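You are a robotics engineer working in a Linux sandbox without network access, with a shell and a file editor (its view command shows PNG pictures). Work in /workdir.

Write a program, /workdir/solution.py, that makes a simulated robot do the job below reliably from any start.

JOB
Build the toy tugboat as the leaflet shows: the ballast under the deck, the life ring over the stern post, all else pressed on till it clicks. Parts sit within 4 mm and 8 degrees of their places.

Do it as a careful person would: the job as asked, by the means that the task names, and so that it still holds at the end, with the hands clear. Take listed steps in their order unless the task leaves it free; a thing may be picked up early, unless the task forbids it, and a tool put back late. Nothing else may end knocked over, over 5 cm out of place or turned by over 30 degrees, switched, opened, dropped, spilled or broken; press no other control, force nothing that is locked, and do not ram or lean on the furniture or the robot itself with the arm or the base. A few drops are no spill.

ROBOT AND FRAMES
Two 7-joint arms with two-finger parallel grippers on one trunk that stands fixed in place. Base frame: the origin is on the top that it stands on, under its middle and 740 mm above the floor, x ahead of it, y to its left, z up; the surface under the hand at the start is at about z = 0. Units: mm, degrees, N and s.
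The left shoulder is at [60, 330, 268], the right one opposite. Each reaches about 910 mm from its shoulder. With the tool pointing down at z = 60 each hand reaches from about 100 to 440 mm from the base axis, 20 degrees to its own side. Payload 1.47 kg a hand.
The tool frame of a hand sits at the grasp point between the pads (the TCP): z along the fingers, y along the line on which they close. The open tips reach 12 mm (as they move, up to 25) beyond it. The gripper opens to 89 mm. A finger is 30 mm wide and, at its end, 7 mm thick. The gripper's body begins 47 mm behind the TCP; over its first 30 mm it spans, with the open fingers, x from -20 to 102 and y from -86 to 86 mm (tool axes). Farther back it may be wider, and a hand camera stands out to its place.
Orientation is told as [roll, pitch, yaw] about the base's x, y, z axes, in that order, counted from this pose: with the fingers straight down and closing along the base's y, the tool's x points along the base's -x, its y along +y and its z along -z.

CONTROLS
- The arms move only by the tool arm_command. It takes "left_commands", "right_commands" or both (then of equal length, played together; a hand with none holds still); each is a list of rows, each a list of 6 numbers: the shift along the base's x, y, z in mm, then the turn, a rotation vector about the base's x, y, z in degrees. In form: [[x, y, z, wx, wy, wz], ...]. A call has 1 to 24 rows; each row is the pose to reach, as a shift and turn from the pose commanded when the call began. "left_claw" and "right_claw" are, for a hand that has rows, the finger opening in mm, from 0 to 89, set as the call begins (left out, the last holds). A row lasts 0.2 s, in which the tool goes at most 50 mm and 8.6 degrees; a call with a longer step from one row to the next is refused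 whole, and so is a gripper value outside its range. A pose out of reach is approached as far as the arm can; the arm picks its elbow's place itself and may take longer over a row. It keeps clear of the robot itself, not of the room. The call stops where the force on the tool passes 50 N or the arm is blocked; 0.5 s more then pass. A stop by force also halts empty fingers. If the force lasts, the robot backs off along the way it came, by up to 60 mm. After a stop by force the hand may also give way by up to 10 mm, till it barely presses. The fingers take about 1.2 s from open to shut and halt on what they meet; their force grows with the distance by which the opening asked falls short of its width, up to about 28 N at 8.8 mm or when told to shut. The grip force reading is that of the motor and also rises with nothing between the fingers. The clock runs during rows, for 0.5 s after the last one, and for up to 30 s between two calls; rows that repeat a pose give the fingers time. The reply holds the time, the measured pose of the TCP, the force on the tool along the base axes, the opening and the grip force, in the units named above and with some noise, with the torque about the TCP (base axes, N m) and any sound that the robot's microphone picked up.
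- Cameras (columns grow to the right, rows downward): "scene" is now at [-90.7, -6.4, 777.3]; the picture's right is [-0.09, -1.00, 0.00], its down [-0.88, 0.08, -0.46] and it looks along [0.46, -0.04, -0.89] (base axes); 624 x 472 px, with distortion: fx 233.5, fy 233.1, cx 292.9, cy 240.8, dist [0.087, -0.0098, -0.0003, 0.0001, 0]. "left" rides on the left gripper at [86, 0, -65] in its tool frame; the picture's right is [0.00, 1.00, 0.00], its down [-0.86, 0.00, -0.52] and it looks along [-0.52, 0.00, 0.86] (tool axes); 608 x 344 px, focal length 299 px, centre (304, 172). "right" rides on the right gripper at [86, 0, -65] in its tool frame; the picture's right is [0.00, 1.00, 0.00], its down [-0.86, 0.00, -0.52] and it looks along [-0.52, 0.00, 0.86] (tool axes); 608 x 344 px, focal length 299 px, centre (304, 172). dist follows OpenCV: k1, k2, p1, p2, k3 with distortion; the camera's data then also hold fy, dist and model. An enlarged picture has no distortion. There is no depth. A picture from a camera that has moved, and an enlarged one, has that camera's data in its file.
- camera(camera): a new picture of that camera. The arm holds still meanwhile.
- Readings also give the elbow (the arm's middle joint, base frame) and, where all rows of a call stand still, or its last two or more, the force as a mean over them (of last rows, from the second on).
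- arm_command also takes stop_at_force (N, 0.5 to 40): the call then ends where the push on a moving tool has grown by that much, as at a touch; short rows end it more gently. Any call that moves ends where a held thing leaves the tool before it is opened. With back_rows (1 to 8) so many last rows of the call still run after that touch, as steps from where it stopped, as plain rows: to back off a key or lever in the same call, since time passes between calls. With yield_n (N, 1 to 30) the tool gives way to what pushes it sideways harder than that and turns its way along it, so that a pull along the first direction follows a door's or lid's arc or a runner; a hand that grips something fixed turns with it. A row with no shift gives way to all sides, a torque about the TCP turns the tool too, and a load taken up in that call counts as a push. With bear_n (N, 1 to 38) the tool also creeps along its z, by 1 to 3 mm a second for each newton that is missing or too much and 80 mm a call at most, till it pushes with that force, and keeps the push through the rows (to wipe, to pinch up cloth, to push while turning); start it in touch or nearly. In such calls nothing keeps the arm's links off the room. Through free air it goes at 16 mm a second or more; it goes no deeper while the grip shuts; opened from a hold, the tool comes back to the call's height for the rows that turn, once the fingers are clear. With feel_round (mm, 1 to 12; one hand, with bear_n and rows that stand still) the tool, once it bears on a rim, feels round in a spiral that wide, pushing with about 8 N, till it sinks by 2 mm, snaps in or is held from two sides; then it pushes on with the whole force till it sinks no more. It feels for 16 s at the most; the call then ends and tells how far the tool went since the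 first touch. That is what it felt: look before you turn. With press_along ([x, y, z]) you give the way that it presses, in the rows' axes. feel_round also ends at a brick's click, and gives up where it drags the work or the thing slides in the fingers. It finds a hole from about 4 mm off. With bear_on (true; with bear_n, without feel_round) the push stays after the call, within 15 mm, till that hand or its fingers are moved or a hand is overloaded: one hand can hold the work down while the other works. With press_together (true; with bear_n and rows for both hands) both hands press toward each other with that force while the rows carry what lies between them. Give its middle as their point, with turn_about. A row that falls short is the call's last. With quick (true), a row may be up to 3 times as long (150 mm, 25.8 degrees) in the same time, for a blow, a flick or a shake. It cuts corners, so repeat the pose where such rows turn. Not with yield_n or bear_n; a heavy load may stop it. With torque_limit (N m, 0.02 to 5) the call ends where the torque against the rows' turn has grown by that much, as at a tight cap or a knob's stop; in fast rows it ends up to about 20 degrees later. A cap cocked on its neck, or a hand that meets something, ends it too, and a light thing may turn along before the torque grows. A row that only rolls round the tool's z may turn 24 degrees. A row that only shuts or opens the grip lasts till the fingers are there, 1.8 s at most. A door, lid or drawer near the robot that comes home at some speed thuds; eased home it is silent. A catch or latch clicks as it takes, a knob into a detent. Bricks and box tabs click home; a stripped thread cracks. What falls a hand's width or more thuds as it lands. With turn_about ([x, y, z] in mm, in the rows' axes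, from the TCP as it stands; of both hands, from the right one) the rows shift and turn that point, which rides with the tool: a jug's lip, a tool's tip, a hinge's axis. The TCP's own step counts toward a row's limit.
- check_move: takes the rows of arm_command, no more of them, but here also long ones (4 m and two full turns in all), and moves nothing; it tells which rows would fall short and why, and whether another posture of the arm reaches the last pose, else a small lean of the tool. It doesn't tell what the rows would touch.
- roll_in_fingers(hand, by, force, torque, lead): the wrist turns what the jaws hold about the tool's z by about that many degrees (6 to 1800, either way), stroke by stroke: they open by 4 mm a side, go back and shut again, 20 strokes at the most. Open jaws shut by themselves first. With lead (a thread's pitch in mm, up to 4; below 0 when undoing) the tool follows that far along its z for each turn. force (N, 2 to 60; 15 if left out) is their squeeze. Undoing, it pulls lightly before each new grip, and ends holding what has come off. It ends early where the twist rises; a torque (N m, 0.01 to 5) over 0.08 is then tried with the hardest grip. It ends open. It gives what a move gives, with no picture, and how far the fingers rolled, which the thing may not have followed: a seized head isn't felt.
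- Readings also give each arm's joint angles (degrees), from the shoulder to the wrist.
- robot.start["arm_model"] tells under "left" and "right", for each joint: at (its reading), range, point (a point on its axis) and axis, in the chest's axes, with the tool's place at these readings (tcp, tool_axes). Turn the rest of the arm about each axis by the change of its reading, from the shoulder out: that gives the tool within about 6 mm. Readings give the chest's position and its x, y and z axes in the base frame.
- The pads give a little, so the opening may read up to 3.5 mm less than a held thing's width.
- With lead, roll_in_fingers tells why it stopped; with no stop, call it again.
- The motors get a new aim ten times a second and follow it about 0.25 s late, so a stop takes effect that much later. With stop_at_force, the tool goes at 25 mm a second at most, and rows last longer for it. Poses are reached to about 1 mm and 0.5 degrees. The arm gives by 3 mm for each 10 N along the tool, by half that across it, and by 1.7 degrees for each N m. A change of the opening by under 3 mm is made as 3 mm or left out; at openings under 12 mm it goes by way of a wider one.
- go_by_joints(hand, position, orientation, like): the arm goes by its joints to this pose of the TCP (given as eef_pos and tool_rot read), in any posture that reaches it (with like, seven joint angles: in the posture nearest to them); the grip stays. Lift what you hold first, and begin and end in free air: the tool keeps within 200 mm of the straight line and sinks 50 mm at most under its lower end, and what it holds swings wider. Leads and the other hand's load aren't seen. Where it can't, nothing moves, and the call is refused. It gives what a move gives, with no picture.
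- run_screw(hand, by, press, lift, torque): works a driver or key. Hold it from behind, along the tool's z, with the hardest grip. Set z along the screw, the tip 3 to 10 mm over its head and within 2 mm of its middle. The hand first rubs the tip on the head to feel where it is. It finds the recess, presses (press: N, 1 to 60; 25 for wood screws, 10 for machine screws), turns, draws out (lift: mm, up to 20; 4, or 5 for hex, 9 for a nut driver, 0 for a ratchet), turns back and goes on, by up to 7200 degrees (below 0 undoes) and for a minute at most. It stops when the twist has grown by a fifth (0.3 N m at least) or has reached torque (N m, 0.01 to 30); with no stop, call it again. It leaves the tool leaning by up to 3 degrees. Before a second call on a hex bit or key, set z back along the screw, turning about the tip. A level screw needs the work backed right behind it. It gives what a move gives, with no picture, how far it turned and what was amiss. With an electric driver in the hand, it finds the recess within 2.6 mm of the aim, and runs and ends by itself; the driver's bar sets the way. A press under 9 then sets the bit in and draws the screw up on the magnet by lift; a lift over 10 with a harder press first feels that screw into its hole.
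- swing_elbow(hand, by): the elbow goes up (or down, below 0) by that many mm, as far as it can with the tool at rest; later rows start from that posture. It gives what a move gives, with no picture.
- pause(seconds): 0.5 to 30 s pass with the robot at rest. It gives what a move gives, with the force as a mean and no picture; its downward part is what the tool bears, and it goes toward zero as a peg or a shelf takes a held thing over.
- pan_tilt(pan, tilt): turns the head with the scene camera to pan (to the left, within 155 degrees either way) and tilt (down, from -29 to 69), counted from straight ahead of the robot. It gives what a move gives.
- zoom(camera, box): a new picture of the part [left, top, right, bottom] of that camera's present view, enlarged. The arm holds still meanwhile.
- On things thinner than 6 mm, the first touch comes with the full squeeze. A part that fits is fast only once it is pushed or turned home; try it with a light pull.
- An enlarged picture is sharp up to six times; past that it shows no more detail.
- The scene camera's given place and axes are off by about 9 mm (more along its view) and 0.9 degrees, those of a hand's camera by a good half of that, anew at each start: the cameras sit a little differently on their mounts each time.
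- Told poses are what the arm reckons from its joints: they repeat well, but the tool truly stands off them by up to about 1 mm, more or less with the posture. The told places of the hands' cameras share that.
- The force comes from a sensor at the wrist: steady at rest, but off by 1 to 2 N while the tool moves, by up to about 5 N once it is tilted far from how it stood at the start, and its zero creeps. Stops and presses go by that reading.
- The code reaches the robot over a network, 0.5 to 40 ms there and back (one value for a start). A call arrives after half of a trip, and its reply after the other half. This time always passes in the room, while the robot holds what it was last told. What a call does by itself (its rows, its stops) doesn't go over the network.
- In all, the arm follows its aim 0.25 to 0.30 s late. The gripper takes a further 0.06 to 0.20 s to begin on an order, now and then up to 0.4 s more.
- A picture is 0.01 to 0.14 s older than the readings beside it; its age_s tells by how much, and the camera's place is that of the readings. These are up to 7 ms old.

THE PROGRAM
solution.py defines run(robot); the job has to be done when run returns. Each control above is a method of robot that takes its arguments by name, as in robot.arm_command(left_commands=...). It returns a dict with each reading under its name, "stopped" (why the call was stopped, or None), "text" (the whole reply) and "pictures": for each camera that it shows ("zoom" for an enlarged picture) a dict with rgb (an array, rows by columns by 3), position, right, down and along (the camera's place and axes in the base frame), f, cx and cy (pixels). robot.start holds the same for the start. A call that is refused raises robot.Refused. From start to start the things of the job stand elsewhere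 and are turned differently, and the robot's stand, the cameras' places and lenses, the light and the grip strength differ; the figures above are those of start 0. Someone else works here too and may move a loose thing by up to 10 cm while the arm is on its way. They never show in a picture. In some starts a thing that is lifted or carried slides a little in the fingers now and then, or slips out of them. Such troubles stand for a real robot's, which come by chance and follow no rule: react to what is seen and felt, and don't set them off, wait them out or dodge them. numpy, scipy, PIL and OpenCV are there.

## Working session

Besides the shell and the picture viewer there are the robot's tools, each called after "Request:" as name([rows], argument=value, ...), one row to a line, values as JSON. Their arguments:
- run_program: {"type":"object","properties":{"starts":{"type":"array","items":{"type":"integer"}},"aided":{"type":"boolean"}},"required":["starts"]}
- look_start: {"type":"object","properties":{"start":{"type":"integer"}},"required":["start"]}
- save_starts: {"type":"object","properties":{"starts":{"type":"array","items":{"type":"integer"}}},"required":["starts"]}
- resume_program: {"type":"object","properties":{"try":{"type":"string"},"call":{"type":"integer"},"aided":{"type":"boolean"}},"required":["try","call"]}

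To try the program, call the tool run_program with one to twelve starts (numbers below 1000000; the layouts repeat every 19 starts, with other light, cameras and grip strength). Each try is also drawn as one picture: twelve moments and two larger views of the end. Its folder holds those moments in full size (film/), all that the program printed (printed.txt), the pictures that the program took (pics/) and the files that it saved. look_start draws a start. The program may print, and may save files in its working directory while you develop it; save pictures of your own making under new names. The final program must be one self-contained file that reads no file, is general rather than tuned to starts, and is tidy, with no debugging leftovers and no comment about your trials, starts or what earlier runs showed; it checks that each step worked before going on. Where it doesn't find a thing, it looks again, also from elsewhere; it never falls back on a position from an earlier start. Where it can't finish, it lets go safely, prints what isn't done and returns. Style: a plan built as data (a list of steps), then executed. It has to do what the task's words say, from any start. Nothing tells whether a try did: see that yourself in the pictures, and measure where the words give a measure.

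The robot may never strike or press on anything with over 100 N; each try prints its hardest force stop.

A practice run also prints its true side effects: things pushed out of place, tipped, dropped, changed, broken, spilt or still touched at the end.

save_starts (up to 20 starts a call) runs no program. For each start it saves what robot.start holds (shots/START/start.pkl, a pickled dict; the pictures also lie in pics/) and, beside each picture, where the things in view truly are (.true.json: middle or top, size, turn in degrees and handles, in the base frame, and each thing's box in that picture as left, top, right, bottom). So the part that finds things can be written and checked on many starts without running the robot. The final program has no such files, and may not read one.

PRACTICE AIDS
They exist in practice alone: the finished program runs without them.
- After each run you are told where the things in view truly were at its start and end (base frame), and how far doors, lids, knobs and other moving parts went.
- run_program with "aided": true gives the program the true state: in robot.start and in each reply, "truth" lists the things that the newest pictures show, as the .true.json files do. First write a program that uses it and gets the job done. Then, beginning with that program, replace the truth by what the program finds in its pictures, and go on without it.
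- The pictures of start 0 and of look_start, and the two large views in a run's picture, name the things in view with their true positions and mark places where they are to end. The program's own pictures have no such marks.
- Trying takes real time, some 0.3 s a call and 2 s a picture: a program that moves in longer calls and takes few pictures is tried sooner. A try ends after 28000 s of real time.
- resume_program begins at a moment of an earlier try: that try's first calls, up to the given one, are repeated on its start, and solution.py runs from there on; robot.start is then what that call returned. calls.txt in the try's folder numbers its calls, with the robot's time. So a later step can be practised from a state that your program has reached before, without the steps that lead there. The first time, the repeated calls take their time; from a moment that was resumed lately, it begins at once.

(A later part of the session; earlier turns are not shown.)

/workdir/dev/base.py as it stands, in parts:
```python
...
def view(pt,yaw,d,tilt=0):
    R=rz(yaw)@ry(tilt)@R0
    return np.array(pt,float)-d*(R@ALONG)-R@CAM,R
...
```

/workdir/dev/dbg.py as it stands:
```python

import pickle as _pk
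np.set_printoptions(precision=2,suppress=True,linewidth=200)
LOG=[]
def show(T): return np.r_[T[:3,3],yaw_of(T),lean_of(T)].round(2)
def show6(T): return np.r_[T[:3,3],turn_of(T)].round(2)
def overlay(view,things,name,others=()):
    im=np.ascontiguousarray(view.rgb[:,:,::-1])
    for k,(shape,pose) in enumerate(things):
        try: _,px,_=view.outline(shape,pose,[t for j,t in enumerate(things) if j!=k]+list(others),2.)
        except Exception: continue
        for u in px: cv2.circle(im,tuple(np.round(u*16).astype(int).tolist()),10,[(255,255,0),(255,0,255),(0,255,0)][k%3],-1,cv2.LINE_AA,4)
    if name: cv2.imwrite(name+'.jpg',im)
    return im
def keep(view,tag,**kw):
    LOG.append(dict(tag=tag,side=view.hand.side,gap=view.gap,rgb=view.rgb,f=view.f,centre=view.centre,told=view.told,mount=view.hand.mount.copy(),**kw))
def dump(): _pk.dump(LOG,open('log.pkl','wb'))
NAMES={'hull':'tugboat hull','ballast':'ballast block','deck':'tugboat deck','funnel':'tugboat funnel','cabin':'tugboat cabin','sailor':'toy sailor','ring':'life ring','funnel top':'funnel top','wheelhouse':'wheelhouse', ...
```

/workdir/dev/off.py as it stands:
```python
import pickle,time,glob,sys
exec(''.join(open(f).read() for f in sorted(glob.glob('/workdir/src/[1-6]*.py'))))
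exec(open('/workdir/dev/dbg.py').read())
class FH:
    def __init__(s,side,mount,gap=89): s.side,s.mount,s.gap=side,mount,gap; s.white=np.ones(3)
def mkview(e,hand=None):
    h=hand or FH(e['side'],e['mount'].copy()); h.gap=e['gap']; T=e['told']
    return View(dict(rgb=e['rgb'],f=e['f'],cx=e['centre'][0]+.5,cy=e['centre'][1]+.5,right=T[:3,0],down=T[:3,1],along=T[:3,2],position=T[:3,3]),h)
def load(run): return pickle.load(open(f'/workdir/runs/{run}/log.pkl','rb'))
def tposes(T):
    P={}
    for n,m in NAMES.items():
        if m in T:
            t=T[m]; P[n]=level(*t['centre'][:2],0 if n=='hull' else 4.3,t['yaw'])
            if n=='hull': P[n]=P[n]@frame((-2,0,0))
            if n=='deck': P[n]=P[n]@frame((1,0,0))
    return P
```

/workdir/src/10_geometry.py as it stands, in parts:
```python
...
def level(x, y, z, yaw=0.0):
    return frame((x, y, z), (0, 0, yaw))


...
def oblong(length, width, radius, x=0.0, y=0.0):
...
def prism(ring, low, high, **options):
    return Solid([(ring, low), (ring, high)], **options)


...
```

Request:
run_program(starts=[19,20,21,23,24,29,32,33,34,35,36,37], aided=true)

```text
start 19: the program ran to its end; ended at 36 s after 22 calls; force stops 0; side effects: none; picture: runs/012_start19/film.png
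truly, at the start (base frame, mm): tugboat hull middle [209.0, -58.0, 33.0], turned -85.0 degrees; ballast block middle [194.0, 264.0, 13.0], turned -83.0 degrees; life ring middle [203.0, 188.0, 9.0], turned -83.0 degrees; tugboat deck middle [281.0, 210.0, 15.0], turned -83.0 degrees; tugboat cabin middle [281.0, -298.0, 20.0], turned -92.0 degrees; wheelhouse middle [278.0, -372.0, 19.0], turned -92.0 degrees; wheelhouse roof middle [275.0, -444.0, 13.0], turned -92.0 degrees; roof lamp middle [194.0, -439.0, 15.0], turned -92.0 degrees; tugboat funnel middle [199.0, -295.0, 29.0], turned -92.0 degrees; funnel top middle [196.0, -367.0, 11.0], turned -92.0 degrees; toy sailor middle [211.0, 128.0, 22.0], turned -83.0 degrees; tugboat leaflet middle [482.0, -40.0, 133.0], turned -98.0 degrees; deck tray middle [244.0, 205.0, 6.0], turned -83.0 degrees
truly, at the end (base frame, mm): tugboat hull middle [209.0, -58.0, 33.0], turned -85.0 degrees; ballast block middle [194.0, 264.0, 13.0], turned -83.0 degrees; life ring middle [203.0, 188.0, 9.0], turned -83.0 degrees; tugboat deck middle [281.0, 210.0, 15.0], turned -83.0 degrees; tugboat cabin middle [281.0, -298.0, 20.0], turned -92.0 degrees; wheelhouse middle [278.0, -372.0, 19.0], turned -92.0 degrees; wheelhouse roof middle [275.0, -444.0, 13.0], turned -92.0 degrees; roof lamp middle [194.0, -439.0, 15.0], turned -92.0 degrees; tugboat funnel middle [199.0, -295.0, 29.0], turned -92.0 degrees; funnel top middle [196.0, -367.0, 11.0], turned -92.0 degrees; toy sailor middle [211.0, 128.0, 22.0], turned -83.0 degrees; cabin tray middle [238.0, -369.0, 6.0], turned -92.0 degrees; tugboat leaflet middle [482.0, -40.0, 133.0], turned -98.0 degrees; yellow t-shirt middle [309.0, 449.0, 42.0], its own corners (two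 of the hem, then the upper outer ends) [[309.0, 523.0, 5.0], [323.0, 450.0, 5.0], [216.0, 396.0, 5.0], [394.0, 499.0, 5.0]], the middle of its top edge [300.0, 370.0, 11.0], 19% lying open
36.2

start 20: the program ran to its end; ended at 35 s after 22 calls; force stops 0; side effects: none; picture: runs/012_start20/film.png
truly, at the start (base frame, mm): tugboat hull middle [384.0, 196.0, 33.0], turned -94.0 degrees; ballast block middle [626.0, 474.0, 13.0], turned -135.0 degrees; life ring middle [572.0, 420.0, 9.0], turned -135.0 degrees; tugboat deck middle [637.0, 372.0, 15.0], turned -135.0 degrees; tugboat cabin middle [283.0, 4.0, 20.0], turned -137.0 degrees; wheelhouse middle [229.0, -46.0, 19.0], turned -137.0 degrees; wheelhouse roof middle [176.0, -95.0, 13.0], turned -137.0 degrees; roof lamp middle [121.0, -34.0, 15.0], turned -137.0 degrees; tugboat funnel middle [227.0, 64.0, 29.0], turned -137.0 degrees; funnel top middle [174.0, 15.0, 11.0], turned -137.0 degrees; toy sailor middle [529.0, 377.0, 22.0], turned -135.0 degrees; tugboat leaflet middle [593.0, 62.0, 133.0], turned -134.0 degrees; deck tray middle [610.0, 398.0, 6.0], turned -135.0 degrees; cabin tray middle [203.0, -16.0, 6.0], turned -137.0 degrees
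truly, at the end (base frame, mm): tugboat hull middle [384.0, 196.0, 33.0], turned -94.0 degrees; ballast block middle [626.0, 474.0, 13.0], turned -135.0 degrees; life ring middle [572.0, 420.0, 9.0], turned -135.0 degrees; tugboat deck middle [637.0, 372.0, 15.0], turned -135.0 degrees; tugboat cabin middle [283.0, 4.0, 20.0], turned -137.0 degrees; wheelhouse middle [229.0, -46.0, 19.0], turned -137.0 degrees; wheelhouse roof middle [176.0, -95.0, 13.0], turned -137.0 degrees; roof lamp middle [121.0, -34.0, 15.0], turned -137.0 degrees; tugboat funnel middle [227.0, 64.0, 29.0], turned -137.0 degrees; funnel top middle [174.0, 15.0, 11.0], turned -137.0 degrees; toy sailor middle [529.0, 377.0, 22.0], turned -135.0 degrees
35.4

start 21: the program ran to its end; ended at 38 s after 22 calls; force stops 0; side effects: none; picture: runs/012_start21/film.png
truly, at the start (base frame, mm): tugboat hull middle [194.0, -60.0, 33.0], turned 7.0 degrees; ballast block middle [205.0, 312.0, 13.0], turned -92.0 degrees; life ring middle [203.0, 235.0, 9.0], turned -92.0 degrees; tugboat deck middle [283.0, 245.0, 15.0], turned -92.0 degrees; tugboat cabin middle [283.0, -198.0, 20.0], turned -97.0 degrees; wheelhouse middle [274.0, -271.0, 19.0], turned -97.0 degrees; wheelhouse roof middle [266.0, -343.0, 13.0], turned -97.0 degrees; roof lamp middle [184.0, -331.0, 15.0], turned -97.0 degrees; tugboat funnel middle [201.0, -188.0, 29.0], turned -97.0 degrees; funnel top middle [193.0, -259.0, 11.0], turned -97.0 degrees; toy sailor middle [201.0, 175.0, 22.0], turned -92.0 degrees; tugboat leaflet middle [496.0, 70.0, 133.0], turned -92.0 degrees; cabin tray middle [235.0, -264.0, 6.0], turned -97.0 degrees; deck tray middle [245.0, 245.0, 6.0], turned -92.0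 degrees
truly, at the end (base frame, mm): tugboat hull middle [194.0, -60.0, 33.0], turned 7.0 degrees; ballast block middle [205.0, 312.0, 13.0], turned -92.0 degrees; life ring middle [203.0, 235.0, 9.0], turned -92.0 degrees; tugboat deck middle [283.0, 245.0, 15.0], turned -92.0 degrees; tugboat cabin middle [283.0, -198.0, 20.0], turned -97.0 degrees; wheelhouse middle [274.0, -271.0, 19.0], turned -97.0 degrees; wheelhouse roof middle [266.0, -343.0, 13.0], turned -97.0 degrees; roof lamp middle [184.0, -331.0, 15.0], turned -97.0 degrees; tugboat funnel middle [201.0, -188.0, 29.0], turned -97.0 degrees; funnel top middle [193.0, -259.0, 11.0], turned -97.0 degrees; toy sailor middle [201.0, 175.0, 22.0], turned -92.0 degrees; yellow t-shirt middle [309.0, 549.0, 42.0], its own corners (two of the hem, then the upper outer ends) [[309.0, 623.0, 5.0], [323.0, 550.0, 5.0], [216.0, 496.0, 5.0], [394.0, 599.0, 5.0]], the middle of its top edge [300.0, 470.0, 11.0], 19% lying open; small washing basket middle [310.0, 550.0, 43.0], turned 180.0 degrees; cabin tray middle [235.0, -264.0, 6.0], turned -97.0 degrees
37.6

start 23: the program ran to its end; ended at 34 s after 21 calls; force stops 0; side effects: none; picture: runs/012_start23/film.png
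truly, at the start (base frame, mm): tugboat hull middle [196.0, -100.0, 33.0], turned -83.0 degrees; ballast block middle [194.0, 268.0, 13.0], turned -84.0 degrees; life ring middle [202.0, 192.0, 9.0], turned -84.0 degrees; tugboat deck middle [280.0, 212.0, 15.0], turned -84.0 degrees; tugboat cabin middle [268.0, -277.0, 20.0], turned -84.0 degrees; wheelhouse middle [275.0, -350.0, 19.0], turned -84.0 degrees; wheelhouse roof middle [282.0, -422.0, 13.0], turned -84.0 degrees; roof lamp middle [201.0, -428.0, 15.0], turned -84.0 degrees; tugboat funnel middle [186.0, -285.0, 29.0], turned -84.0 degrees; funnel top middle [193.0, -356.0, 11.0], turned -84.0 degrees; toy sailor middle [208.0, 132.0, 22.0], turned -84.0 degrees; tugboat leaflet middle [484.0, -76.0, 133.0], turned -93.0 degrees; deck tray middle [243.0, 208.0, 6.0], turned -84.0 degrees; cabin tray middle [235.0, -352.0, 6.0], turned -84.0 degrees
truly, at the end (base frame, mm): tugboat hull middle [196.0, -100.0, 33.0], turned -83.0 degrees; ballast block middle [194.0, 268.0, 13.0], turned -84.0 degrees; life ring middle [202.0, 192.0, 9.0], turned -84.0 degrees; tugboat deck middle [280.0, 212.0, 15.0], turned -84.0 degrees; tugboat cabin middle [268.0, -277.0, 20.0], turned -84.0 degrees; wheelhouse middle [275.0, -350.0, 19.0], turned -84.0 degrees; wheelhouse roof middle [282.0, -422.0, 13.0], turned -84.0 degrees; roof lamp middle [201.0, -428.0, 15.0], turned -84.0 degrees; tugboat funnel middle [186.0, -285.0, 29.0], turned -84.0 degrees; funnel top middle [193.0, -356.0, 11.0], turned -84.0 degrees; toy sailor middle [208.0, 132.0, 22.0], turned -84.0 degrees; tugboat leaflet middle [484.0, -76.0, 133.0], turned -93.0 degrees; cabin tray middle [235.0, -352.0, 6.0], turned -84.0 degrees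; yellow t-shirt middle [309.0, 450.0, 42.0], its own corners (two of the hem, then the upper outer ends) [[309.0, 523.0, 5.0], [323.0, 450.0, 5.0], [215.0, 396.0, 5.0], [394.0, 499.0, 5.0]], the middle of its top edge [300.0, 370.0, 11.0], 19% lying open; small washing basket middle [310.0, 450.0, 43.0], turned -180.0 degrees
33.6

start 24: the program ran to its end; ended at 35 s after 21 calls; force stops 0; side effects: none; picture: runs/012_start24/film.png
truly, at the start (base frame, mm): tugboat hull middle [305.0, 139.0, 33.0], turned 116.0 degrees; ballast block middle [601.0, 454.0, 13.0], turned -131.0 degrees; life ring middle [551.0, 396.0, 9.0], turned -131.0 degrees; tugboat deck middle [620.0, 353.0, 15.0], turned -131.0 degrees; tugboat cabin middle [263.0, -6.0, 20.0], turned -135.0 degrees; wheelhouse middle [211.0, -58.0, 19.0], turned -135.0 degrees; wheelhouse roof middle [160.0, -109.0, 13.0], turned -135.0 degrees; roof lamp middle [103.0, -50.0, 15.0], turned -135.0 degrees; tugboat funnel middle [205.0, 52.0, 29.0], turned -135.0 degrees; funnel top middle [154.0, 1.0, 11.0], turned -135.0 degrees; toy sailor middle [511.0, 351.0, 22.0], turned -131.0 degrees; deck tray middle [590.0, 377.0, 6.0], turned -131.0 degrees; tugboat leaflet middle [608.0, 79.0, 133.0], turned -131.0 degrees; cabin tray middle [184.0, -28.0, 6.0], turned -135.0 degrees
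truly, at the end (base frame, mm): tugboat hull middle [305.0, 139.0, 33.0], turned 116.0 degrees; ballast block middle [601.0, 454.0, 13.0], turned -131.0 degrees; life ring middle [551.0, 396.0, 9.0], turned -131.0 degrees; tugboat deck middle [620.0, 353.0, 15.0], turned -131.0 degrees; tugboat cabin middle [263.0, -6.0, 20.0], turned -135.0 degrees; wheelhouse middle [211.0, -58.0, 19.0], turned -135.0 degrees; wheelhouse roof middle [160.0, -109.0, 13.0], turned -135.0 degrees; roof lamp middle [103.0, -50.0, 15.0], turned -135.0 degrees; tugboat funnel middle [205.0, 52.0, 29.0], turned -135.0 degrees; funnel top middle [154.0, 1.0, 11.0], turned -135.0 degrees; toy sailor middle [511.0, 351.0, 22.0], turned -131.0 degrees
34.8

start 29: the program ran to its end; ended at 35 s after 22 calls; force stops 0; side effects: none; picture: runs/012_start29/film.png
truly, at the start (base frame, mm): tugboat hull middle [203.0, -94.0, 33.0], turned -118.0 degrees; ballast block middle [208.0, 232.0, 13.0], turned -91.0 degrees; life ring middle [207.0, 155.0, 9.0], turned -91.0 degrees; tugboat deck middle [287.0, 167.0, 15.0], turned -91.0 degrees; tugboat cabin middle [255.0, -275.0, 20.0], turned -80.0 degrees; wheelhouse middle [268.0, -348.0, 19.0], turned -80.0 degrees; wheelhouse roof middle [281.0, -419.0, 13.0], turned -80.0 degrees; roof lamp middle [200.0, -431.0, 15.0], turned -80.0 degrees; tugboat funnel middle [175.0, -289.0, 29.0], turned -80.0 degrees; funnel top middle [187.0, -360.0, 11.0], turned -80.0 degrees; toy sailor middle [206.0, 95.0, 22.0], turned -91.0 degrees; tugboat leaflet middle [474.0, -239.0, 133.0], turned -89.0 degrees; deck tray middle [249.0, 167.0, 6.0], turned -91.0 degrees
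truly, at the end (base frame, mm): tugboat hull middle [203.0, -94.0, 33.0], turned -118.0 degrees; ballast block middle [208.0, 232.0, 13.0], turned -91.0 degrees; life ring middle [207.0, 155.0, 9.0], turned -91.0 degrees; tugboat deck middle [287.0, 167.0, 15.0], turned -91.0 degrees; tugboat cabin middle [255.0, -275.0, 20.0], turned -80.0 degrees; wheelhouse middle [268.0, -348.0, 19.0], turned -80.0 degrees; wheelhouse roof middle [281.0, -419.0, 13.0], turned -80.0 degrees; roof lamp middle [200.0, -431.0, 15.0], turned -80.0 degrees; tugboat funnel middle [175.0, -289.0, 29.0], turned -80.0 degrees; funnel top middle [187.0, -360.0, 11.0], turned -80.0 degrees; toy sailor middle [206.0, 95.0, 22.0], turned -91.0 degrees; tugboat leaflet middle [474.0, -239.0, 133.0], turned -89.0 degrees; cabin tray middle [228.0, -353.0, 6.0], turned -80.0 degrees; yellow t-shirt middle [309.0, 449.0, 42.0], its own corners (two of the hem, then the upper outer ends) [[309.0, 523.0, 5.0], [323.0, 450.0, 5.0], [216.0, 396.0, 5.0], [394.0, 499.0, 5.0]], the middle of its top edge [300.0, 370.0, 11.0], 19% lying open; small washing basket middle [310.0, 450.0, 43.0], turned 180.0 degrees
35.1

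start 32: the program ran to its end; ended at 35 s after 20 calls; force stops 0; side effects: none; picture: runs/012_start32/film.png
truly, at the start (base frame, mm): tugboat hull middle [349.0, 188.0, 33.0], turned -173.0 degrees; ballast block middle [578.0, 421.0, 13.0], turned -137.0 degrees; life ring middle [523.0, 368.0, 9.0], turned -137.0 degrees; tugboat deck middle [587.0, 319.0, 15.0], turned -137.0 degrees; tugboat cabin middle [267.0, 4.0, 20.0], turned -132.0 degrees; wheelhouse middle [218.0, -51.0, 19.0], turned -132.0 degrees; wheelhouse roof middle [170.0, -105.0, 13.0], turned -132.0 degrees; tugboat funnel middle [206.0, 58.0, 29.0], turned -132.0 degrees; funnel top middle [158.0, 5.0, 11.0], turned -132.0 degrees; toy sailor middle [479.0, 326.0, 22.0], turned -137.0 degrees; tugboat leaflet middle [554.0, 8.0, 133.0], turned -143.0 degrees; cabin tray middle [189.0, -23.0, 6.0], turned -132.0 degrees; deck tray middle [560.0, 345.0, 6.0], turned -137.0 degrees
truly, at the end (base frame, mm): tugboat hull middle [349.0, 188.0, 33.0], turned -173.0 degrees; ballast block middle [578.0, 421.0, 13.0], turned -137.0 degrees; life ring middle [523.0, 368.0, 9.0], turned -137.0 degrees; tugboat deck middle [587.0, 319.0, 15.0], turned -137.0 degrees; tugboat cabin middle [267.0, 4.0, 20.0], turned -132.0 degrees; wheelhouse middle [218.0, -51.0, 19.0], turned -132.0 degrees; wheelhouse roof middle [170.0, -105.0, 13.0], turned -132.0 degrees; roof lamp middle [110.0, -49.0, 15.0], turned -132.0 degrees; tugboat funnel middle [206.0, 58.0, 29.0], turned -132.0 degrees; funnel top middle [158.0, 5.0, 11.0], turned -132.0 degrees; toy sailor middle [479.0, 326.0, 22.0], turned -137.0 degrees
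35.0

start 33: the program ran to its end; ended at 34 s after 21 calls; force stops 0; side effects: none; picture: runs/012_start33/film.png
truly, at the start (base frame, mm): tugboat hull middle [183.0, -85.0, 33.0], turned -168.0 degrees; ballast block middle [208.0, 277.0, 13.0], turned -91.0 degrees; life ring middle [206.0, 200.0, 9.0], turned -91.0 degrees; tugboat deck middle [286.0, 211.0, 15.0], turned -91.0 degrees; tugboat cabin middle [255.0, -261.0, 20.0], turned -83.0 degrees; wheelhouse middle [265.0, -334.0, 19.0], turned -83.0 degrees; wheelhouse roof middle [274.0, -405.0, 13.0], turned -83.0 degrees; roof lamp middle [193.0, -414.0, 15.0], turned -83.0 degrees; tugboat funnel middle [174.0, -271.0, 29.0], turned -83.0 degrees; funnel top middle [183.0, -343.0, 11.0], turned -83.0 degrees; toy sailor middle [205.0, 140.0, 22.0], turned -91.0 degrees; tugboat leaflet middle [504.0, -68.0, 133.0], turned -91.0 degrees
truly, at the end (base frame, mm): tugboat hull middle [183.0, -85.0, 33.0], turned -168.0 degrees; ballast block middle [208.0, 277.0, 13.0], turned -91.0 degrees; life ring middle [206.0, 200.0, 9.0], turned -91.0 degrees; tugboat deck middle [286.0, 211.0, 15.0], turned -91.0 degrees; tugboat cabin middle [255.0, -261.0, 20.0], turned -83.0 degrees; wheelhouse middle [265.0, -334.0, 19.0], turned -83.0 degrees; wheelhouse roof middle [274.0, -405.0, 13.0], turned -83.0 degrees; roof lamp middle [193.0, -414.0, 15.0], turned -83.0 degrees; tugboat funnel middle [174.0, -271.0, 29.0], turned -83.0 degrees; funnel top middle [183.0, -343.0, 11.0], turned -83.0 degrees; toy sailor middle [205.0, 140.0, 22.0], turned -91.0 degrees; cabin tray middle [225.0, -337.0, 6.0], turned -83.0 degrees; tugboat leaflet middle [504.0, -68.0, 133.0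], turned -91.0 degrees; yellow t-shirt middle [309.0, 449.0, 42.0], its own corners (two of the hem, then the upper outer ends) [[309.0, 523.0, 5.0], [323.0, 450.0, 5.0], [216.0, 396.0, 5.0], [394.0, 499.0, 5.0]], the middle of its top edge [300.0, 370.0, 11.0], 19% lying open
34.2

start 34: the program ran to its end; ended at 36 s after 22 calls; force stops 0; side effects: none; picture: runs/012_start34/film.png
truly, at the start (base frame, mm): tugboat hull middle [245.0, 212.0, 33.0], turned -145.0 degrees; ballast block middle [245.0, 502.0, 13.0], turned -85.0 degrees; life ring middle [251.0, 426.0, 9.0], turned -85.0 degrees; tugboat deck middle [330.0, 445.0, 15.0], turned -85.0 degrees; tugboat cabin middle [335.0, -70.0, 20.0], turned -92.0 degrees; wheelhouse middle [333.0, -144.0, 19.0], turned -92.0 degrees; wheelhouse roof middle [331.0, -216.0, 13.0], turned -92.0 degrees; roof lamp middle [249.0, -212.0, 15.0], turned -92.0 degrees; tugboat funnel middle [253.0, -68.0, 29.0], turned -92.0 degrees; funnel top middle [251.0, -140.0, 11.0], turned -92.0 degrees; toy sailor middle [256.0, 366.0, 22.0], turned -85.0 degrees; tugboat leaflet middle [536.0, 214.0, 133.0], turned -93.0 degrees; cabin tray middle [293.0, -141.0, 6.0], turned -92.0 degrees; yellow t-shirt middle [359.0, 699.0, 42.0], its own corners (two of the hem, then the upper outer ends) [[359.0, 773.0, 5.0], [373.0, 700.0, 5.0], [266.0, 646.0, 5.0], [444.0, 749.0, 5.0]], the middle of its top edge [350.0, 620.0, 11.0], 19% lying open; small washing basket middle [360.0, 700.0, 43.0], turned 180.0 degrees; deck tray middle [292.0, 441.0, 6.0], turned -85.0 degrees
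truly, at the end (base frame, mm): tugboat hull middle [245.0, 212.0, 33.0], turned -145.0 degrees; ballast block middle [245.0, 502.0, 13.0], turned -85.0 degrees; life ring middle [251.0, 426.0, 9.0], turned -85.0 degrees; tugboat deck middle [330.0, 445.0, 15.0], turned -85.0 degrees; tugboat cabin middle [335.0, -70.0, 20.0], turned -92.0 degrees; wheelhouse middle [333.0, -144.0, 19.0], turned -92.0 degrees; wheelhouse roof middle [331.0, -216.0, 13.0], turned -92.0 degrees; roof lamp middle [249.0, -212.0, 15.0], turned -92.0 degrees; tugboat funnel middle [253.0, -68.0, 29.0], turned -92.0 degrees; funnel top middle [251.0, -140.0, 11.0], turned -92.0 degrees; toy sailor middle [256.0, 366.0, 22.0], turned -85.0 degrees; yellow t-shirt middle [359.0, 699.0, 42.0], its own corners (two of the hem, then the upper outer ends) [[359.0, 773.0, 5.0], [373.0, 700.0, 5.0], [266.0, 646.0, 5.0], [444.0, 749.0, 5.0]], the middle of its top edge [350.0, 620.0, 11.0], 19% lying open; small washing basket middle [360.0, 700.0, 43.0], turned 180.0 degrees; cabin tray middle [293.0, -141.0, 6.0], turned -92.0 degrees
36.2

start 35: the program ran to its end; ended at 34 s after 22 calls; force stops 0; side effects: none; picture: runs/012_start35/film.png
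truly, at the start (base frame, mm): tugboat hull middle [192.0, 73.0, 33.0], turned -108.0 degrees; ballast block middle [214.0, 417.0, 13.0], turned -100.0 degrees; life ring middle [200.0, 342.0, 9.0], turned -100.0 degrees; tugboat deck middle [281.0, 340.0, 15.0], turned -100.0 degrees; tugboat cabin middle [293.0, -109.0, 20.0], turned -93.0 degrees; wheelhouse middle [289.0, -183.0, 19.0], turned -93.0 degrees; wheelhouse roof middle [286.0, -255.0, 13.0], turned -93.0 degrees; roof lamp middle [204.0, -249.0, 15.0], turned -93.0 degrees; tugboat funnel middle [211.0, -105.0, 29.0], turned -93.0 degrees; funnel top middle [207.0, -177.0, 11.0], turned -93.0 degrees; toy sailor middle [190.0, 283.0, 22.0], turned -100.0 degrees; yellow t-shirt middle [309.0, 649.0, 42.0], its own corners (two of the hem, then the upper outer ends) [[308.0, 723.0, 5.0], [323.0, 650.0, 5.0], [215.0, 596.0, 5.0], [394.0, 699.0, 5.0]], the middle of its top edge [300.0, 570.0, 11.0], 19% lying open; small washing basket middle [310.0, 650.0, 43.0], turned -180.0 degrees; tugboat leaflet middle [505.0, 90.0, 133.0], turned -90.0 degrees; cabin tray middle [249.0, -179.0, 6.0], turned -93.0 degrees; deck tray middle [244.0, 346.0, 6.0], turned -100.0 degrees
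truly, at the end (base frame, mm): tugboat hull middle [192.0, 73.0, 33.0], turned -108.0 degrees; ballast block middle [214.0, 417.0, 13.0], turned -100.0 degrees; life ring middle [200.0, 342.0, 9.0], turned -100.0 degrees; tugboat deck middle [281.0, 340.0, 15.0], turned -100.0 degrees; tugboat cabin middle [293.0, -109.0, 20.0], turned -93.0 degrees; wheelhouse middle [289.0, -183.0, 19.0], turned -93.0 degrees; wheelhouse roof middle [286.0, -255.0, 13.0], turned -93.0 degrees; roof lamp middle [204.0, -249.0, 15.0], turned -93.0 degrees; tugboat funnel middle [211.0, -105.0, 29.0], turned -93.0 degrees; funnel top middle [207.0, -177.0, 11.0], turned -93.0 degrees; toy sailor middle [190.0, 283.0, 22.0], turned -100.0 degrees; yellow t-shirt middle [309.0, 649.0, 42.0], its own corners (two of the hem, then the upper outer ends) [[308.0, 723.0, 5.0], [323.0, 650.0, 5.0], [215.0, 596.0, 5.0], [394.0, 699.0, 5.0]], the middle of its top edge [300.0, 570.0, 11.0], 19% lying open; small washing basket middle [310.0, 650.0, 43.0], turned -180.0 degrees; cabin tray middle [249.0, -179.0, 6.0], turned -93.0 degrees
33.6

start 36: the program ran to its end; ended at 35 s after 22 calls; force stops 0; side effects: none; picture: runs/012_start36/film.png
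truly, at the start (base frame, mm): tugboat hull middle [202.0, 153.0, 33.0], turned -152.0 degrees; ballast block middle [201.0, 477.0, 13.0], turned -93.0 degrees; life ring middle [198.0, 400.0, 9.0], turned -93.0 degrees; tugboat deck middle [278.0, 409.0, 15.0], turned -93.0 degrees; tugboat cabin middle [265.0, -107.0, 20.0], turned -93.0 degrees; wheelhouse middle [261.0, -181.0, 19.0], turned -93.0 degrees; wheelhouse roof middle [258.0, -253.0, 13.0], turned -93.0 degrees; roof lamp middle [176.0, -247.0, 15.0], turned -93.0 degrees; tugboat funnel middle [183.0, -103.0, 29.0], turned -93.0 degrees; funnel top middle [180.0, -175.0, 11.0], turned -93.0 degrees; toy sailor middle [195.0, 340.0, 22.0], turned -93.0 degrees; tugboat leaflet middle [495.0, 147.0, 133.0], turned -91.0 degrees; yellow t-shirt middle [309.0, 650.0, 42.0], its own corners (two of the hem, then the upper outer ends) [[308.0, 723.0, 5.0], [323.0, 650.0, 5.0], [215.0, 596.0, 5.0], [394.0, 699.0, 5.0]], the middle of its top edge [300.0, 570.0, 11.0], 19% lying open; small washing basket middle [310.0, 650.0, 43.0], turned -180.0 degrees; cabin tray middle [222.0, -177.0, 6.0], turned -93.0 degrees
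truly, at the end (base frame, mm): tugboat hull middle [202.0, 153.0, 33.0], turned -152.0 degrees; ballast block middle [201.0, 477.0, 13.0], turned -93.0 degrees; life ring middle [198.0, 400.0, 9.0], turned -93.0 degrees; tugboat deck middle [278.0, 409.0, 15.0], turned -93.0 degrees; tugboat cabin middle [265.0, -107.0, 20.0], turned -93.0 degrees; wheelhouse middle [261.0, -181.0, 19.0], turned -93.0 degrees; wheelhouse roof middle [258.0, -253.0, 13.0], turned -93.0 degrees; roof lamp middle [176.0, -247.0, 15.0], turned -93.0 degrees; tugboat funnel middle [183.0, -103.0, 29.0], turned -93.0 degrees; funnel top middle [180.0, -175.0, 11.0], turned -93.0 degrees; toy sailor middle [195.0, 340.0, 22.0], turned -93.0 degrees; yellow t-shirt middle [309.0, 650.0, 42.0], its own corners (two of the hem, then the upper outer ends) [[308.0, 723.0, 5.0], [323.0, 650.0, 5.0], [215.0, 596.0, 5.0], [394.0, 699.0, 5.0]], the middle of its top edge [300.0, 570.0, 11.0], 19% lying open; small washing basket middle [310.0, 650.0, 43.0], turned -180.0 degrees; cabin tray middle [222.0, -177.0, 6.0], turned -93.0 degrees
35.4

start 37: the program ran to its end; ended at 33 s after 22 calls; force stops 0; side effects: none; picture: runs/012_start37/film.png
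truly, at the start (base frame, mm): tugboat hull middle [251.0, -114.0, 33.0], turned 0.0 degrees; ballast block middle [252.0, 272.0, 13.0], turned -92.0 degrees; life ring middle [249.0, 195.0, 9.0], turned -92.0 degrees; tugboat deck middle [330.0, 205.0, 15.0], turned -92.0 degrees; tugboat cabin middle [314.0, -267.0, 20.0], turned -85.0 degrees; wheelhouse middle [321.0, -341.0, 19.0], turned -85.0 degrees; wheelhouse roof middle [327.0, -412.0, 13.0], turned -85.0 degrees; roof lamp middle [245.0, -418.0, 15.0], turned -85.0 degrees; tugboat funnel middle [232.0, -274.0, 29.0], turned -85.0 degrees; funnel top middle [239.0, -346.0, 11.0], turned -85.0 degrees; toy sailor middle [247.0, 135.0, 22.0], turned -92.0 degrees; tugboat leaflet middle [541.0, 12.0, 133.0], turned -88.0 degrees; cabin tray middle [281.0, -342.0, 6.0], turned -85.0 degrees; deck tray middle [292.0, 206.0, 6.0], turned -92.0 degrees
truly, at the end (base frame, mm): tugboat hull middle [251.0, -114.0, 33.0], turned 0.0 degrees; ballast block middle [252.0, 272.0, 13.0], turned -92.0 degrees; life ring middle [249.0, 195.0, 9.0], turned -92.0 degrees; tugboat deck middle [330.0, 205.0, 15.0], turned -92.0 degrees; tugboat cabin middle [314.0, -267.0, 20.0], turned -85.0 degrees; wheelhouse middle [321.0, -341.0, 19.0], turned -85.0 degrees; wheelhouse roof middle [327.0, -412.0, 13.0], turned -85.0 degrees; roof lamp middle [245.0, -418.0, 15.0], turned -85.0 degrees; tugboat funnel middle [232.0, -274.0, 29.0], turned -85.0 degrees; funnel top middle [239.0, -346.0, 11.0], turned -85.0 degrees; toy sailor middle [247.0, 135.0, 22.0], turned -92.0 degrees; cabin tray middle [281.0, -342.0, 6.0], turned -85.0 degrees; yellow t-shirt middle [359.0, 500.0, 42.0], its own corners (two of the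 hem, then the upper outer ends) [[359.0, 573.0, 5.0], [373.0, 500.0, 5.0], [265.0, 446.0, 5.0], [444.0, 549.0, 5.0]], the middle of its top edge [350.0, 420.0, 11.0], 19% lying open; small washing basket middle [360.0, 500.0, 43.0], turned -180.0 degrees
33.0
```

```bash
cd /workdir && cat > dev/c2.py <<'E'
exec(open('/workdir/dev/off.py').read())
def tones(rgb):
    r,g,b=np.moveaxis(np.log(cv2.GaussianBlur(rgb.astype(np.float32),(0,0),1.0)+4),-1,0)
    return np.dstack([r-g,b-g,(r+g+b)/3])
def wood(ts):
    px=np.vstack([t[::4,::4].reshape(-1,3) for t in ts]); c=np.array([.17,-.31,5.0])
    for s in (.1,.06,.04,.03):
        w=np.exp(-.5*(((px-c)/[s,s,s*6])**2).sum(1)); c=w@px/w.sum()
    return c
D={}
ims=[]
for run in sorted(glob.glob('/workdir/runs/012_*')):
    L=load(run.split('/')[-1]); P=tposes(L[-1]['truth']); o=run[-2:]
    for s in('left','right'):
        V=[mkview(e) for e in L[:-1] if e['side']==s]; ts=[tones(v.rgb) for v in V]; w=wood(ts)
        o+=f' {w.round(2)} '+str(np.array([wood([t])[2] for t in ts]).round(2))
        ims.append(V[3].rgb[:,:,::-1])
    print(o)
cv2.imwrite('/workdir/pics/a.png',cv2.resize(np.vstack([np.hstack(ims[i:i+4]) for i in range(0,len(ims),4)]),None,fx=.7,fy=.7,interpolation=cv2.INTER_AREA))
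E
python3 dev/c2.py
```

```text
19 [ 0.26 -0.36  4.99] [4.79 4.89 4.95 4.98] [ 0.2  -0.32  5.09] [5.08 5.14 5.1  5.08]
20 [ 0.18 -0.33  5.09] [5.08 5.13 5.   5.12] [ 0.16 -0.29  5.11] [5.09 5.2  5.06 5.14]
21 [ 0.21 -0.39  5.13] [5.19 4.96 5.09 5.07] [ 0.22 -0.38  5.05] [5.01 5.09 5.01 5.11]
23 [ 0.15 -0.31  5.03] [5.   5.01 4.99 5.08] [ 0.17 -0.33  5.15] [5.21 5.19 4.99 5.16]
24 [ 0.22 -0.37  5.01] [5.06 5.08 4.98 4.97] [ 0.21 -0.35  4.9 ] [4.92 4.93 4.83 4.98]
29 [ 0.18 -0.29  5.09] [5.12 5.04 5.07 5.12] [ 0.17 -0.27  5.05] [5.15 5.08 4.97 5.01]
32 [ 0.16 -0.27  5.29] [5.41 5.27 5.27 5.32] [ 0.16 -0.26  5.07] [5.09 5.14 5.04 5.08]
33 [ 0.13 -0.27  5.1 ] [5.08 5.12 5.06 5.12] [ 0.13 -0.28  5.15] [5.18 5.18 5.12 5.13]
34 [ 0.18 -0.34  5.07] [5.09 4.97 5.08 5.09] [ 0.17 -0.34  4.98] [4.96 4.93 4.97 5.05]
35 [ 0.17 -0.34  5.07] [5.1  5.04 5.06 5.06] [ 0.18 -0.33  5.03] [5.02 5.09 5.04 5.01]
36 [ 0.19 -0.35  5.04] [5.1  5.02 4.99 5.03] [ 0.21 -0.37  5.17] [5.18 5.15 5.21 5.16]
37 [ 0.23 -0.37  4.97] [4.95 4.93 4.95 5.02] [ 0.23 -0.38  4.92] [4.87 4.96 4.95 4.93]
```

View /workdir/pics/a.png

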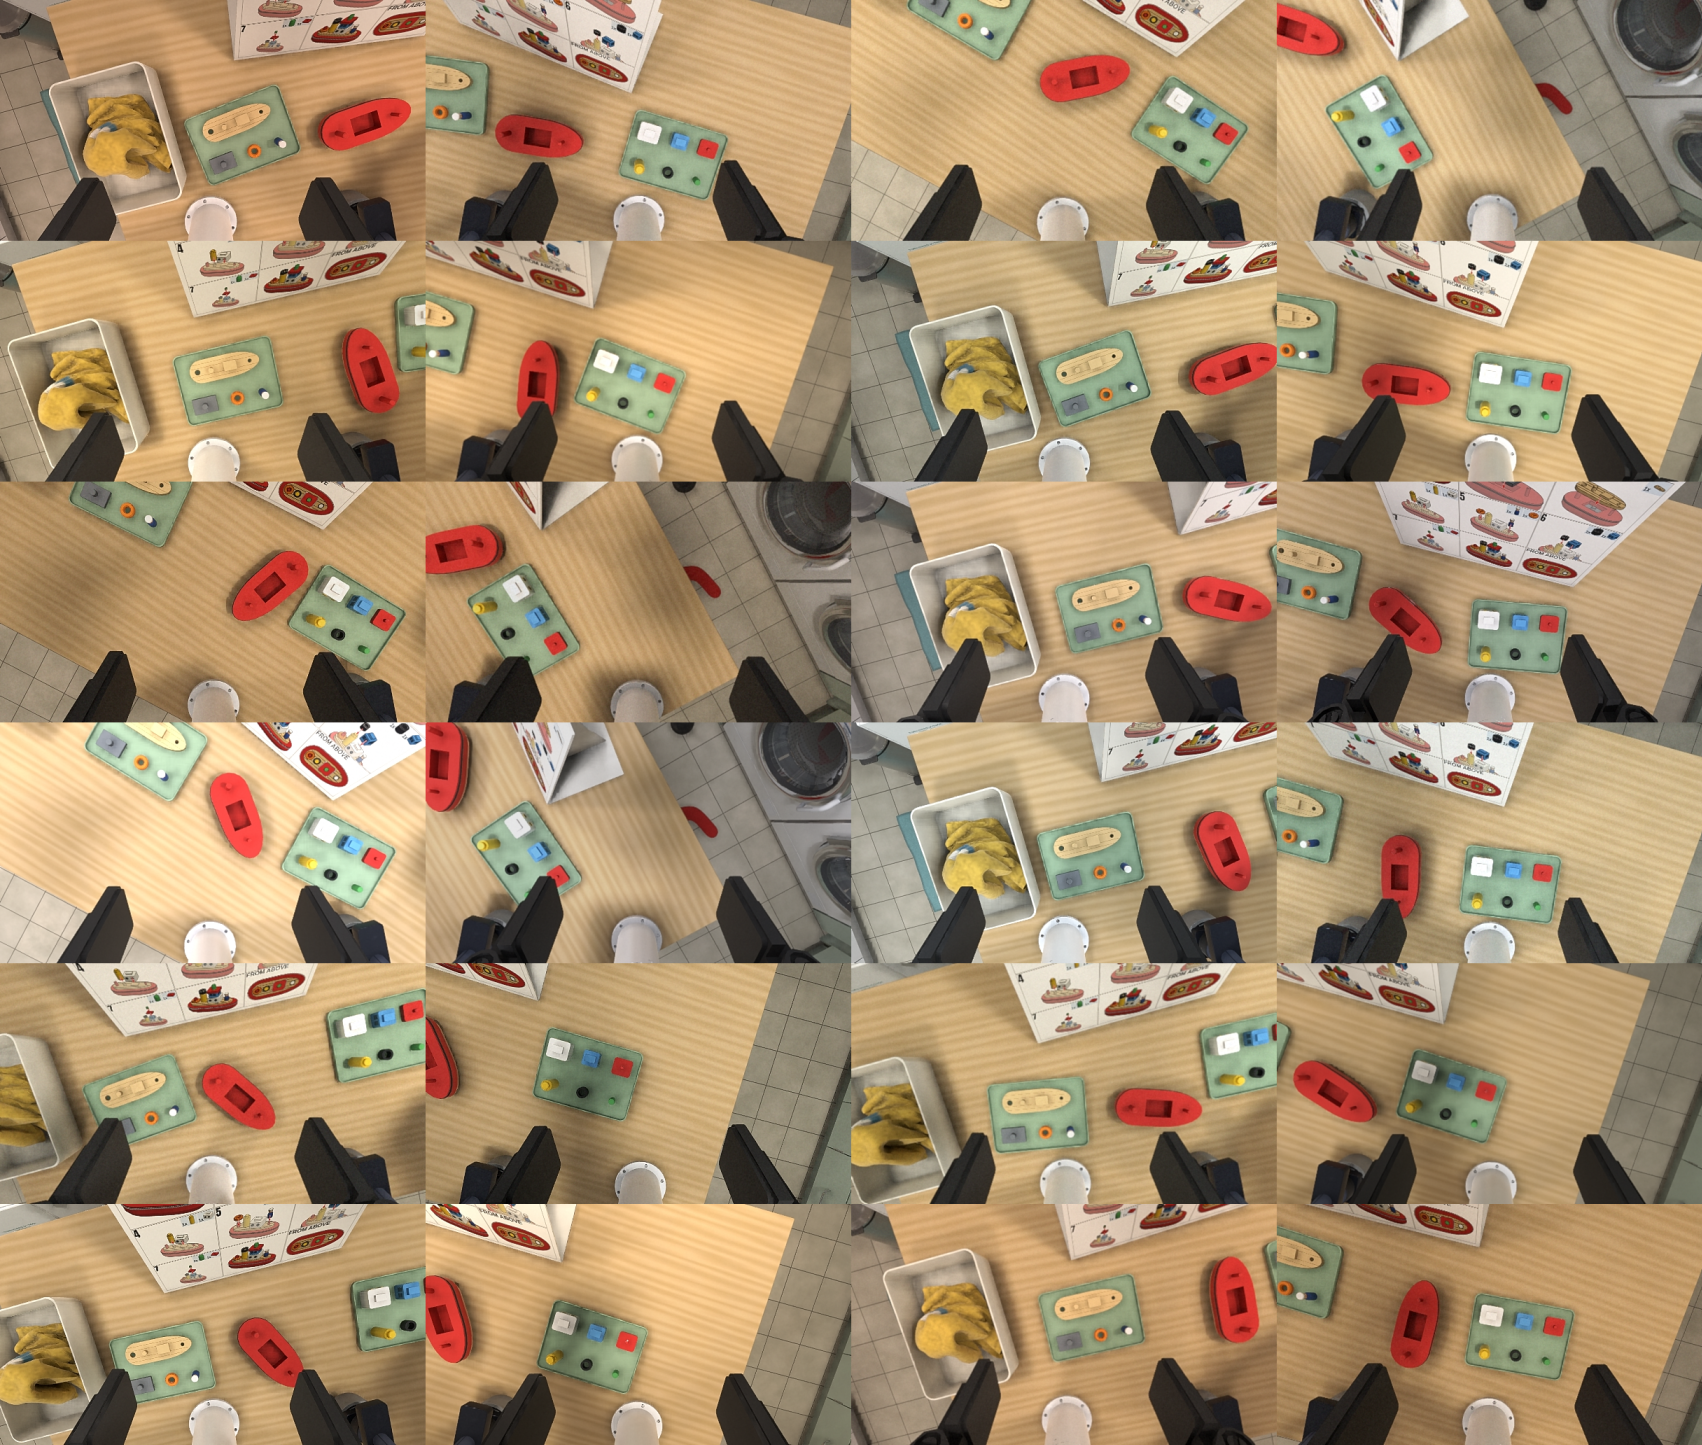

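```bash
cd /workdir && cat > src/34_colours.py <<'E'

# ---------------------------------------------------------------- telling things by their colour

# A tone is log(red / green), log(blue / green) and log(brightness), counted from the table's wood nearby.
TONES = {
    "wood": (0, 0, 0), "mint": (-0.32, 0.12, 0), "pale": (-0.12, 0.2, 0),
    "red": (1.0, 0.2, -0.5), "orange": (0.38, -0.52, -0.3), "yellow": (-0.03, -0.65, -0.1),
    "green": (-0.7, -0.2, -0.35), "blue": (-0.62, 0.57, -0.1), "navy": (-0.45, 0.71, -1.0),
    "white": (-0.16, 0.29, 0.4), "grey": (-0.2, 0.34, -0.35), "black": (-0.26, 0.22, -1.1),
}


def colour_masks(view):
    """For each tone, the pixels of a whole picture that come nearest to it."""
    red, green, blue = np.moveaxis(np.log(cv2.GaussianBlur(view.rgb.astype(np.float32), (0, 0), 0.8) + 4), -1, 0)
    tones = np.dstack([red - green, blue - green, (red + green + blue) / 3])
    wood = np.float32([0.18, -0.32])
    for width in (0.06, 0.04, 0.03):
        likeness = np.exp(-0.5 * (((tones[..., :2] - wood) / width) ** 2).sum(2)) + 1e-12
        wood = np.clip((likeness[..., None] * tones[..., :2]).sum((0, 1)) / likeness.sum(), (0.1, -0.45), (0.3, -0.24))
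    tones[..., :2] -= wood
    lit = sum(np.exp(-0.5 * (((tones[..., :2] - TONES[name][:2]) / 0.05) ** 2).sum(2)) for name in ("wood", "mint"))
    lit = (lit + 1e-4).astype(np.float32)
    tones[..., 2] -= cv2.GaussianBlur(lit * tones[..., 2], (0, 0), 20) / cv2.GaussianBlur(lit, (0, 0), 20)
    nearest = np.argmin([(((tones - tone) * [1, 1, 0.3]) ** 2).sum(2) for tone in TONES.values()], 0)
    return {name: nearest == k for k, name in enumerate(TONES)}
E
cat > dev/c3.py <<'E'
exec(open('/workdir/dev/off.py').read())
PAL=dict(wood=(90,140,170),mint=(150,200,150),pale=(200,150,200),red=(0,0,255),orange=(0,140,255),yellow=(0,255,255),green=(0,160,0),blue=(255,160,0),navy=(140,0,0),white=(255,255,255),grey=(120,120,120),black=(0,0,0))
ims=[]
for run,k in ((19,3),(32,3),(32,2),(35,7),(24,7),(29,3),(34,7),(20,1),(32,1)):
    L=load(f'012_start{run}'); v=mkview(L[k]); t=time.time(); M=colour_masks(v); im=np.zeros_like(v.rgb)
    for n in M: im[M[n]]=PAL[n]
    ims.append(im)
print(time.time()-t)
cv2.imwrite('/workdir/pics/a.png',np.vstack([np.hstack(ims[i:i+3]) for i in range(0,len(ims),3)]))
E
python3 dev/c3.py
```

```text
0.16518378257751465
```

View /workdir/pics/a.png

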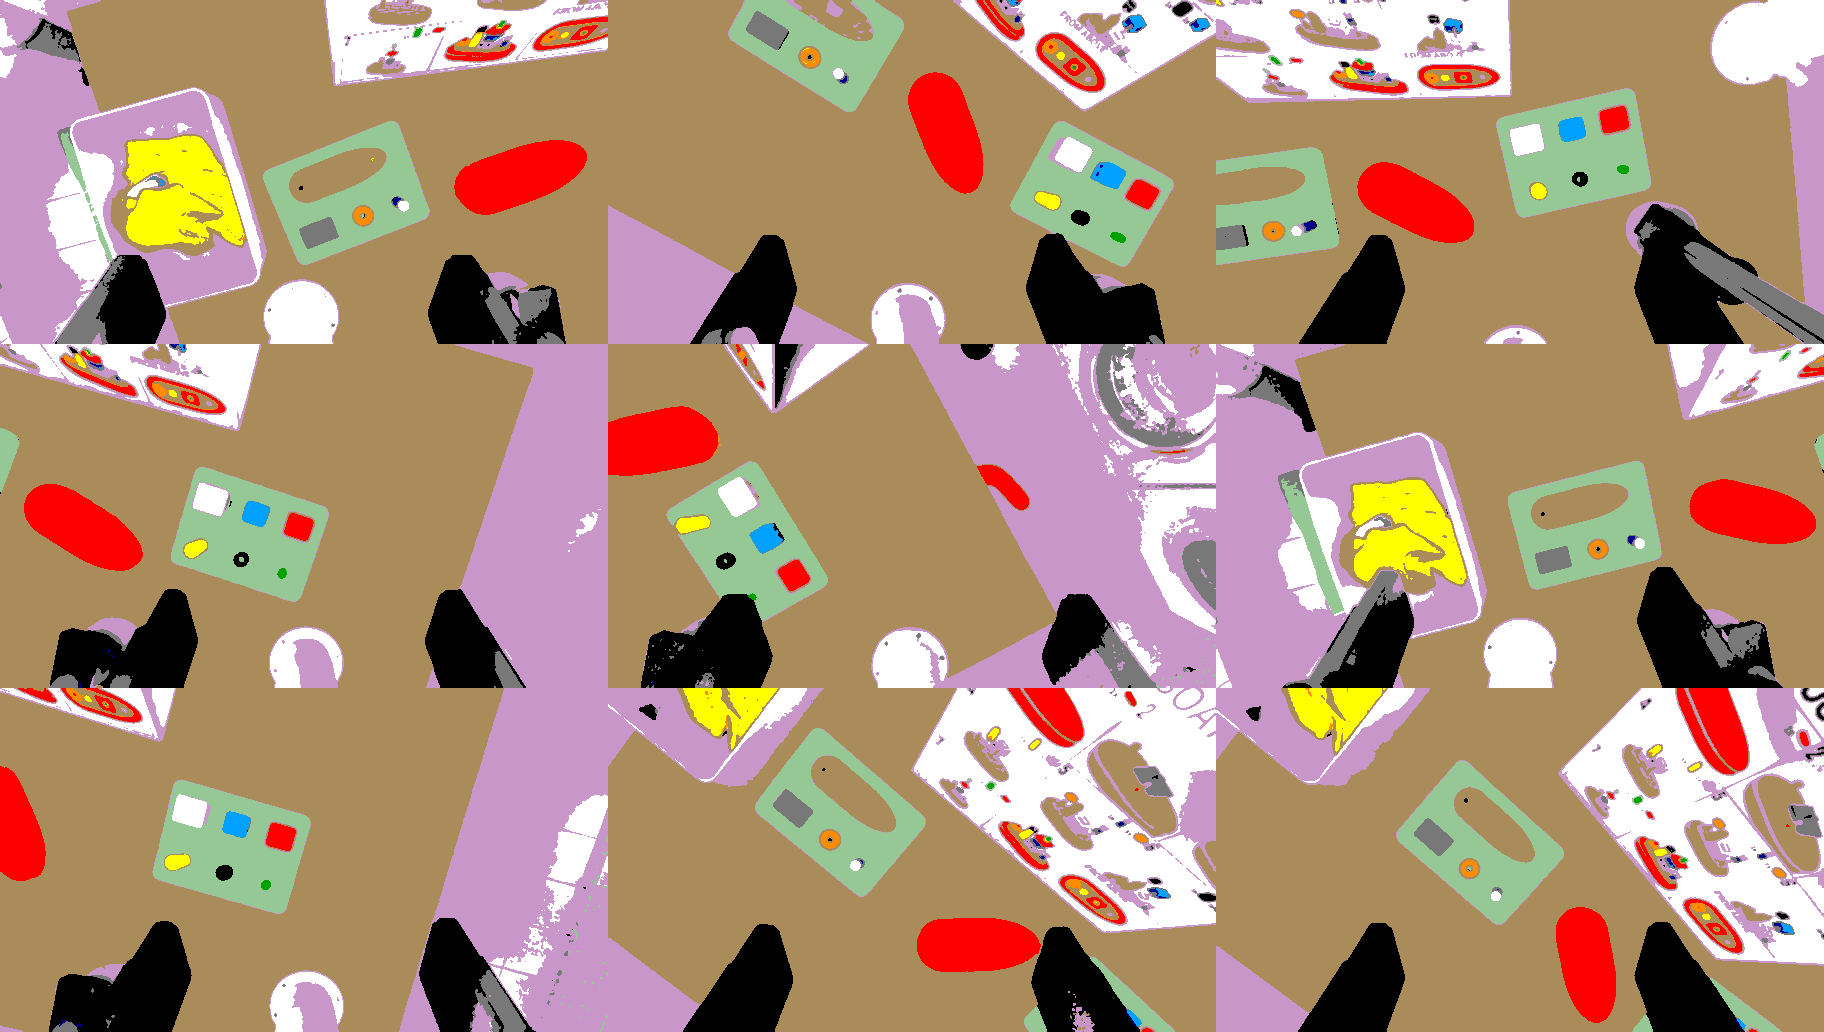

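```bash
cd /workdir && cat > dev/c4.py <<'E'
exec(open('/workdir/dev/off.py').read())
L=load('010_start1'); ims=[]
E=[e for e in L if e['tag']=='hover' and e['name'] in('deck','cabin')]
for e in E:
    v=mkview(e); T=level(610,398,0,-135) if e['name']=='deck' else level(203,-16,0,-137)
    sh=[prism(oblong(230,170,16),0,11,creases=(1,))]
    ims.append(cv2.resize(overlay(v,[(sh,T)],None),None,fx=1.4,fy=1.4))
L=load('011_start12')
for e in [e for e in L if e['tag']=='zoom'][:2]: ims.append(cv2.resize(e['rgb'][:,:,::-1],None,fx=1.4,fy=1.4))
cv2.imwrite('/workdir/pics/a.png',np.vstack([np.hstack(ims[i:i+2]) for i in range(0,len(ims),2)]))
E
python3 dev/c4.py
```

```text
(no output)
```

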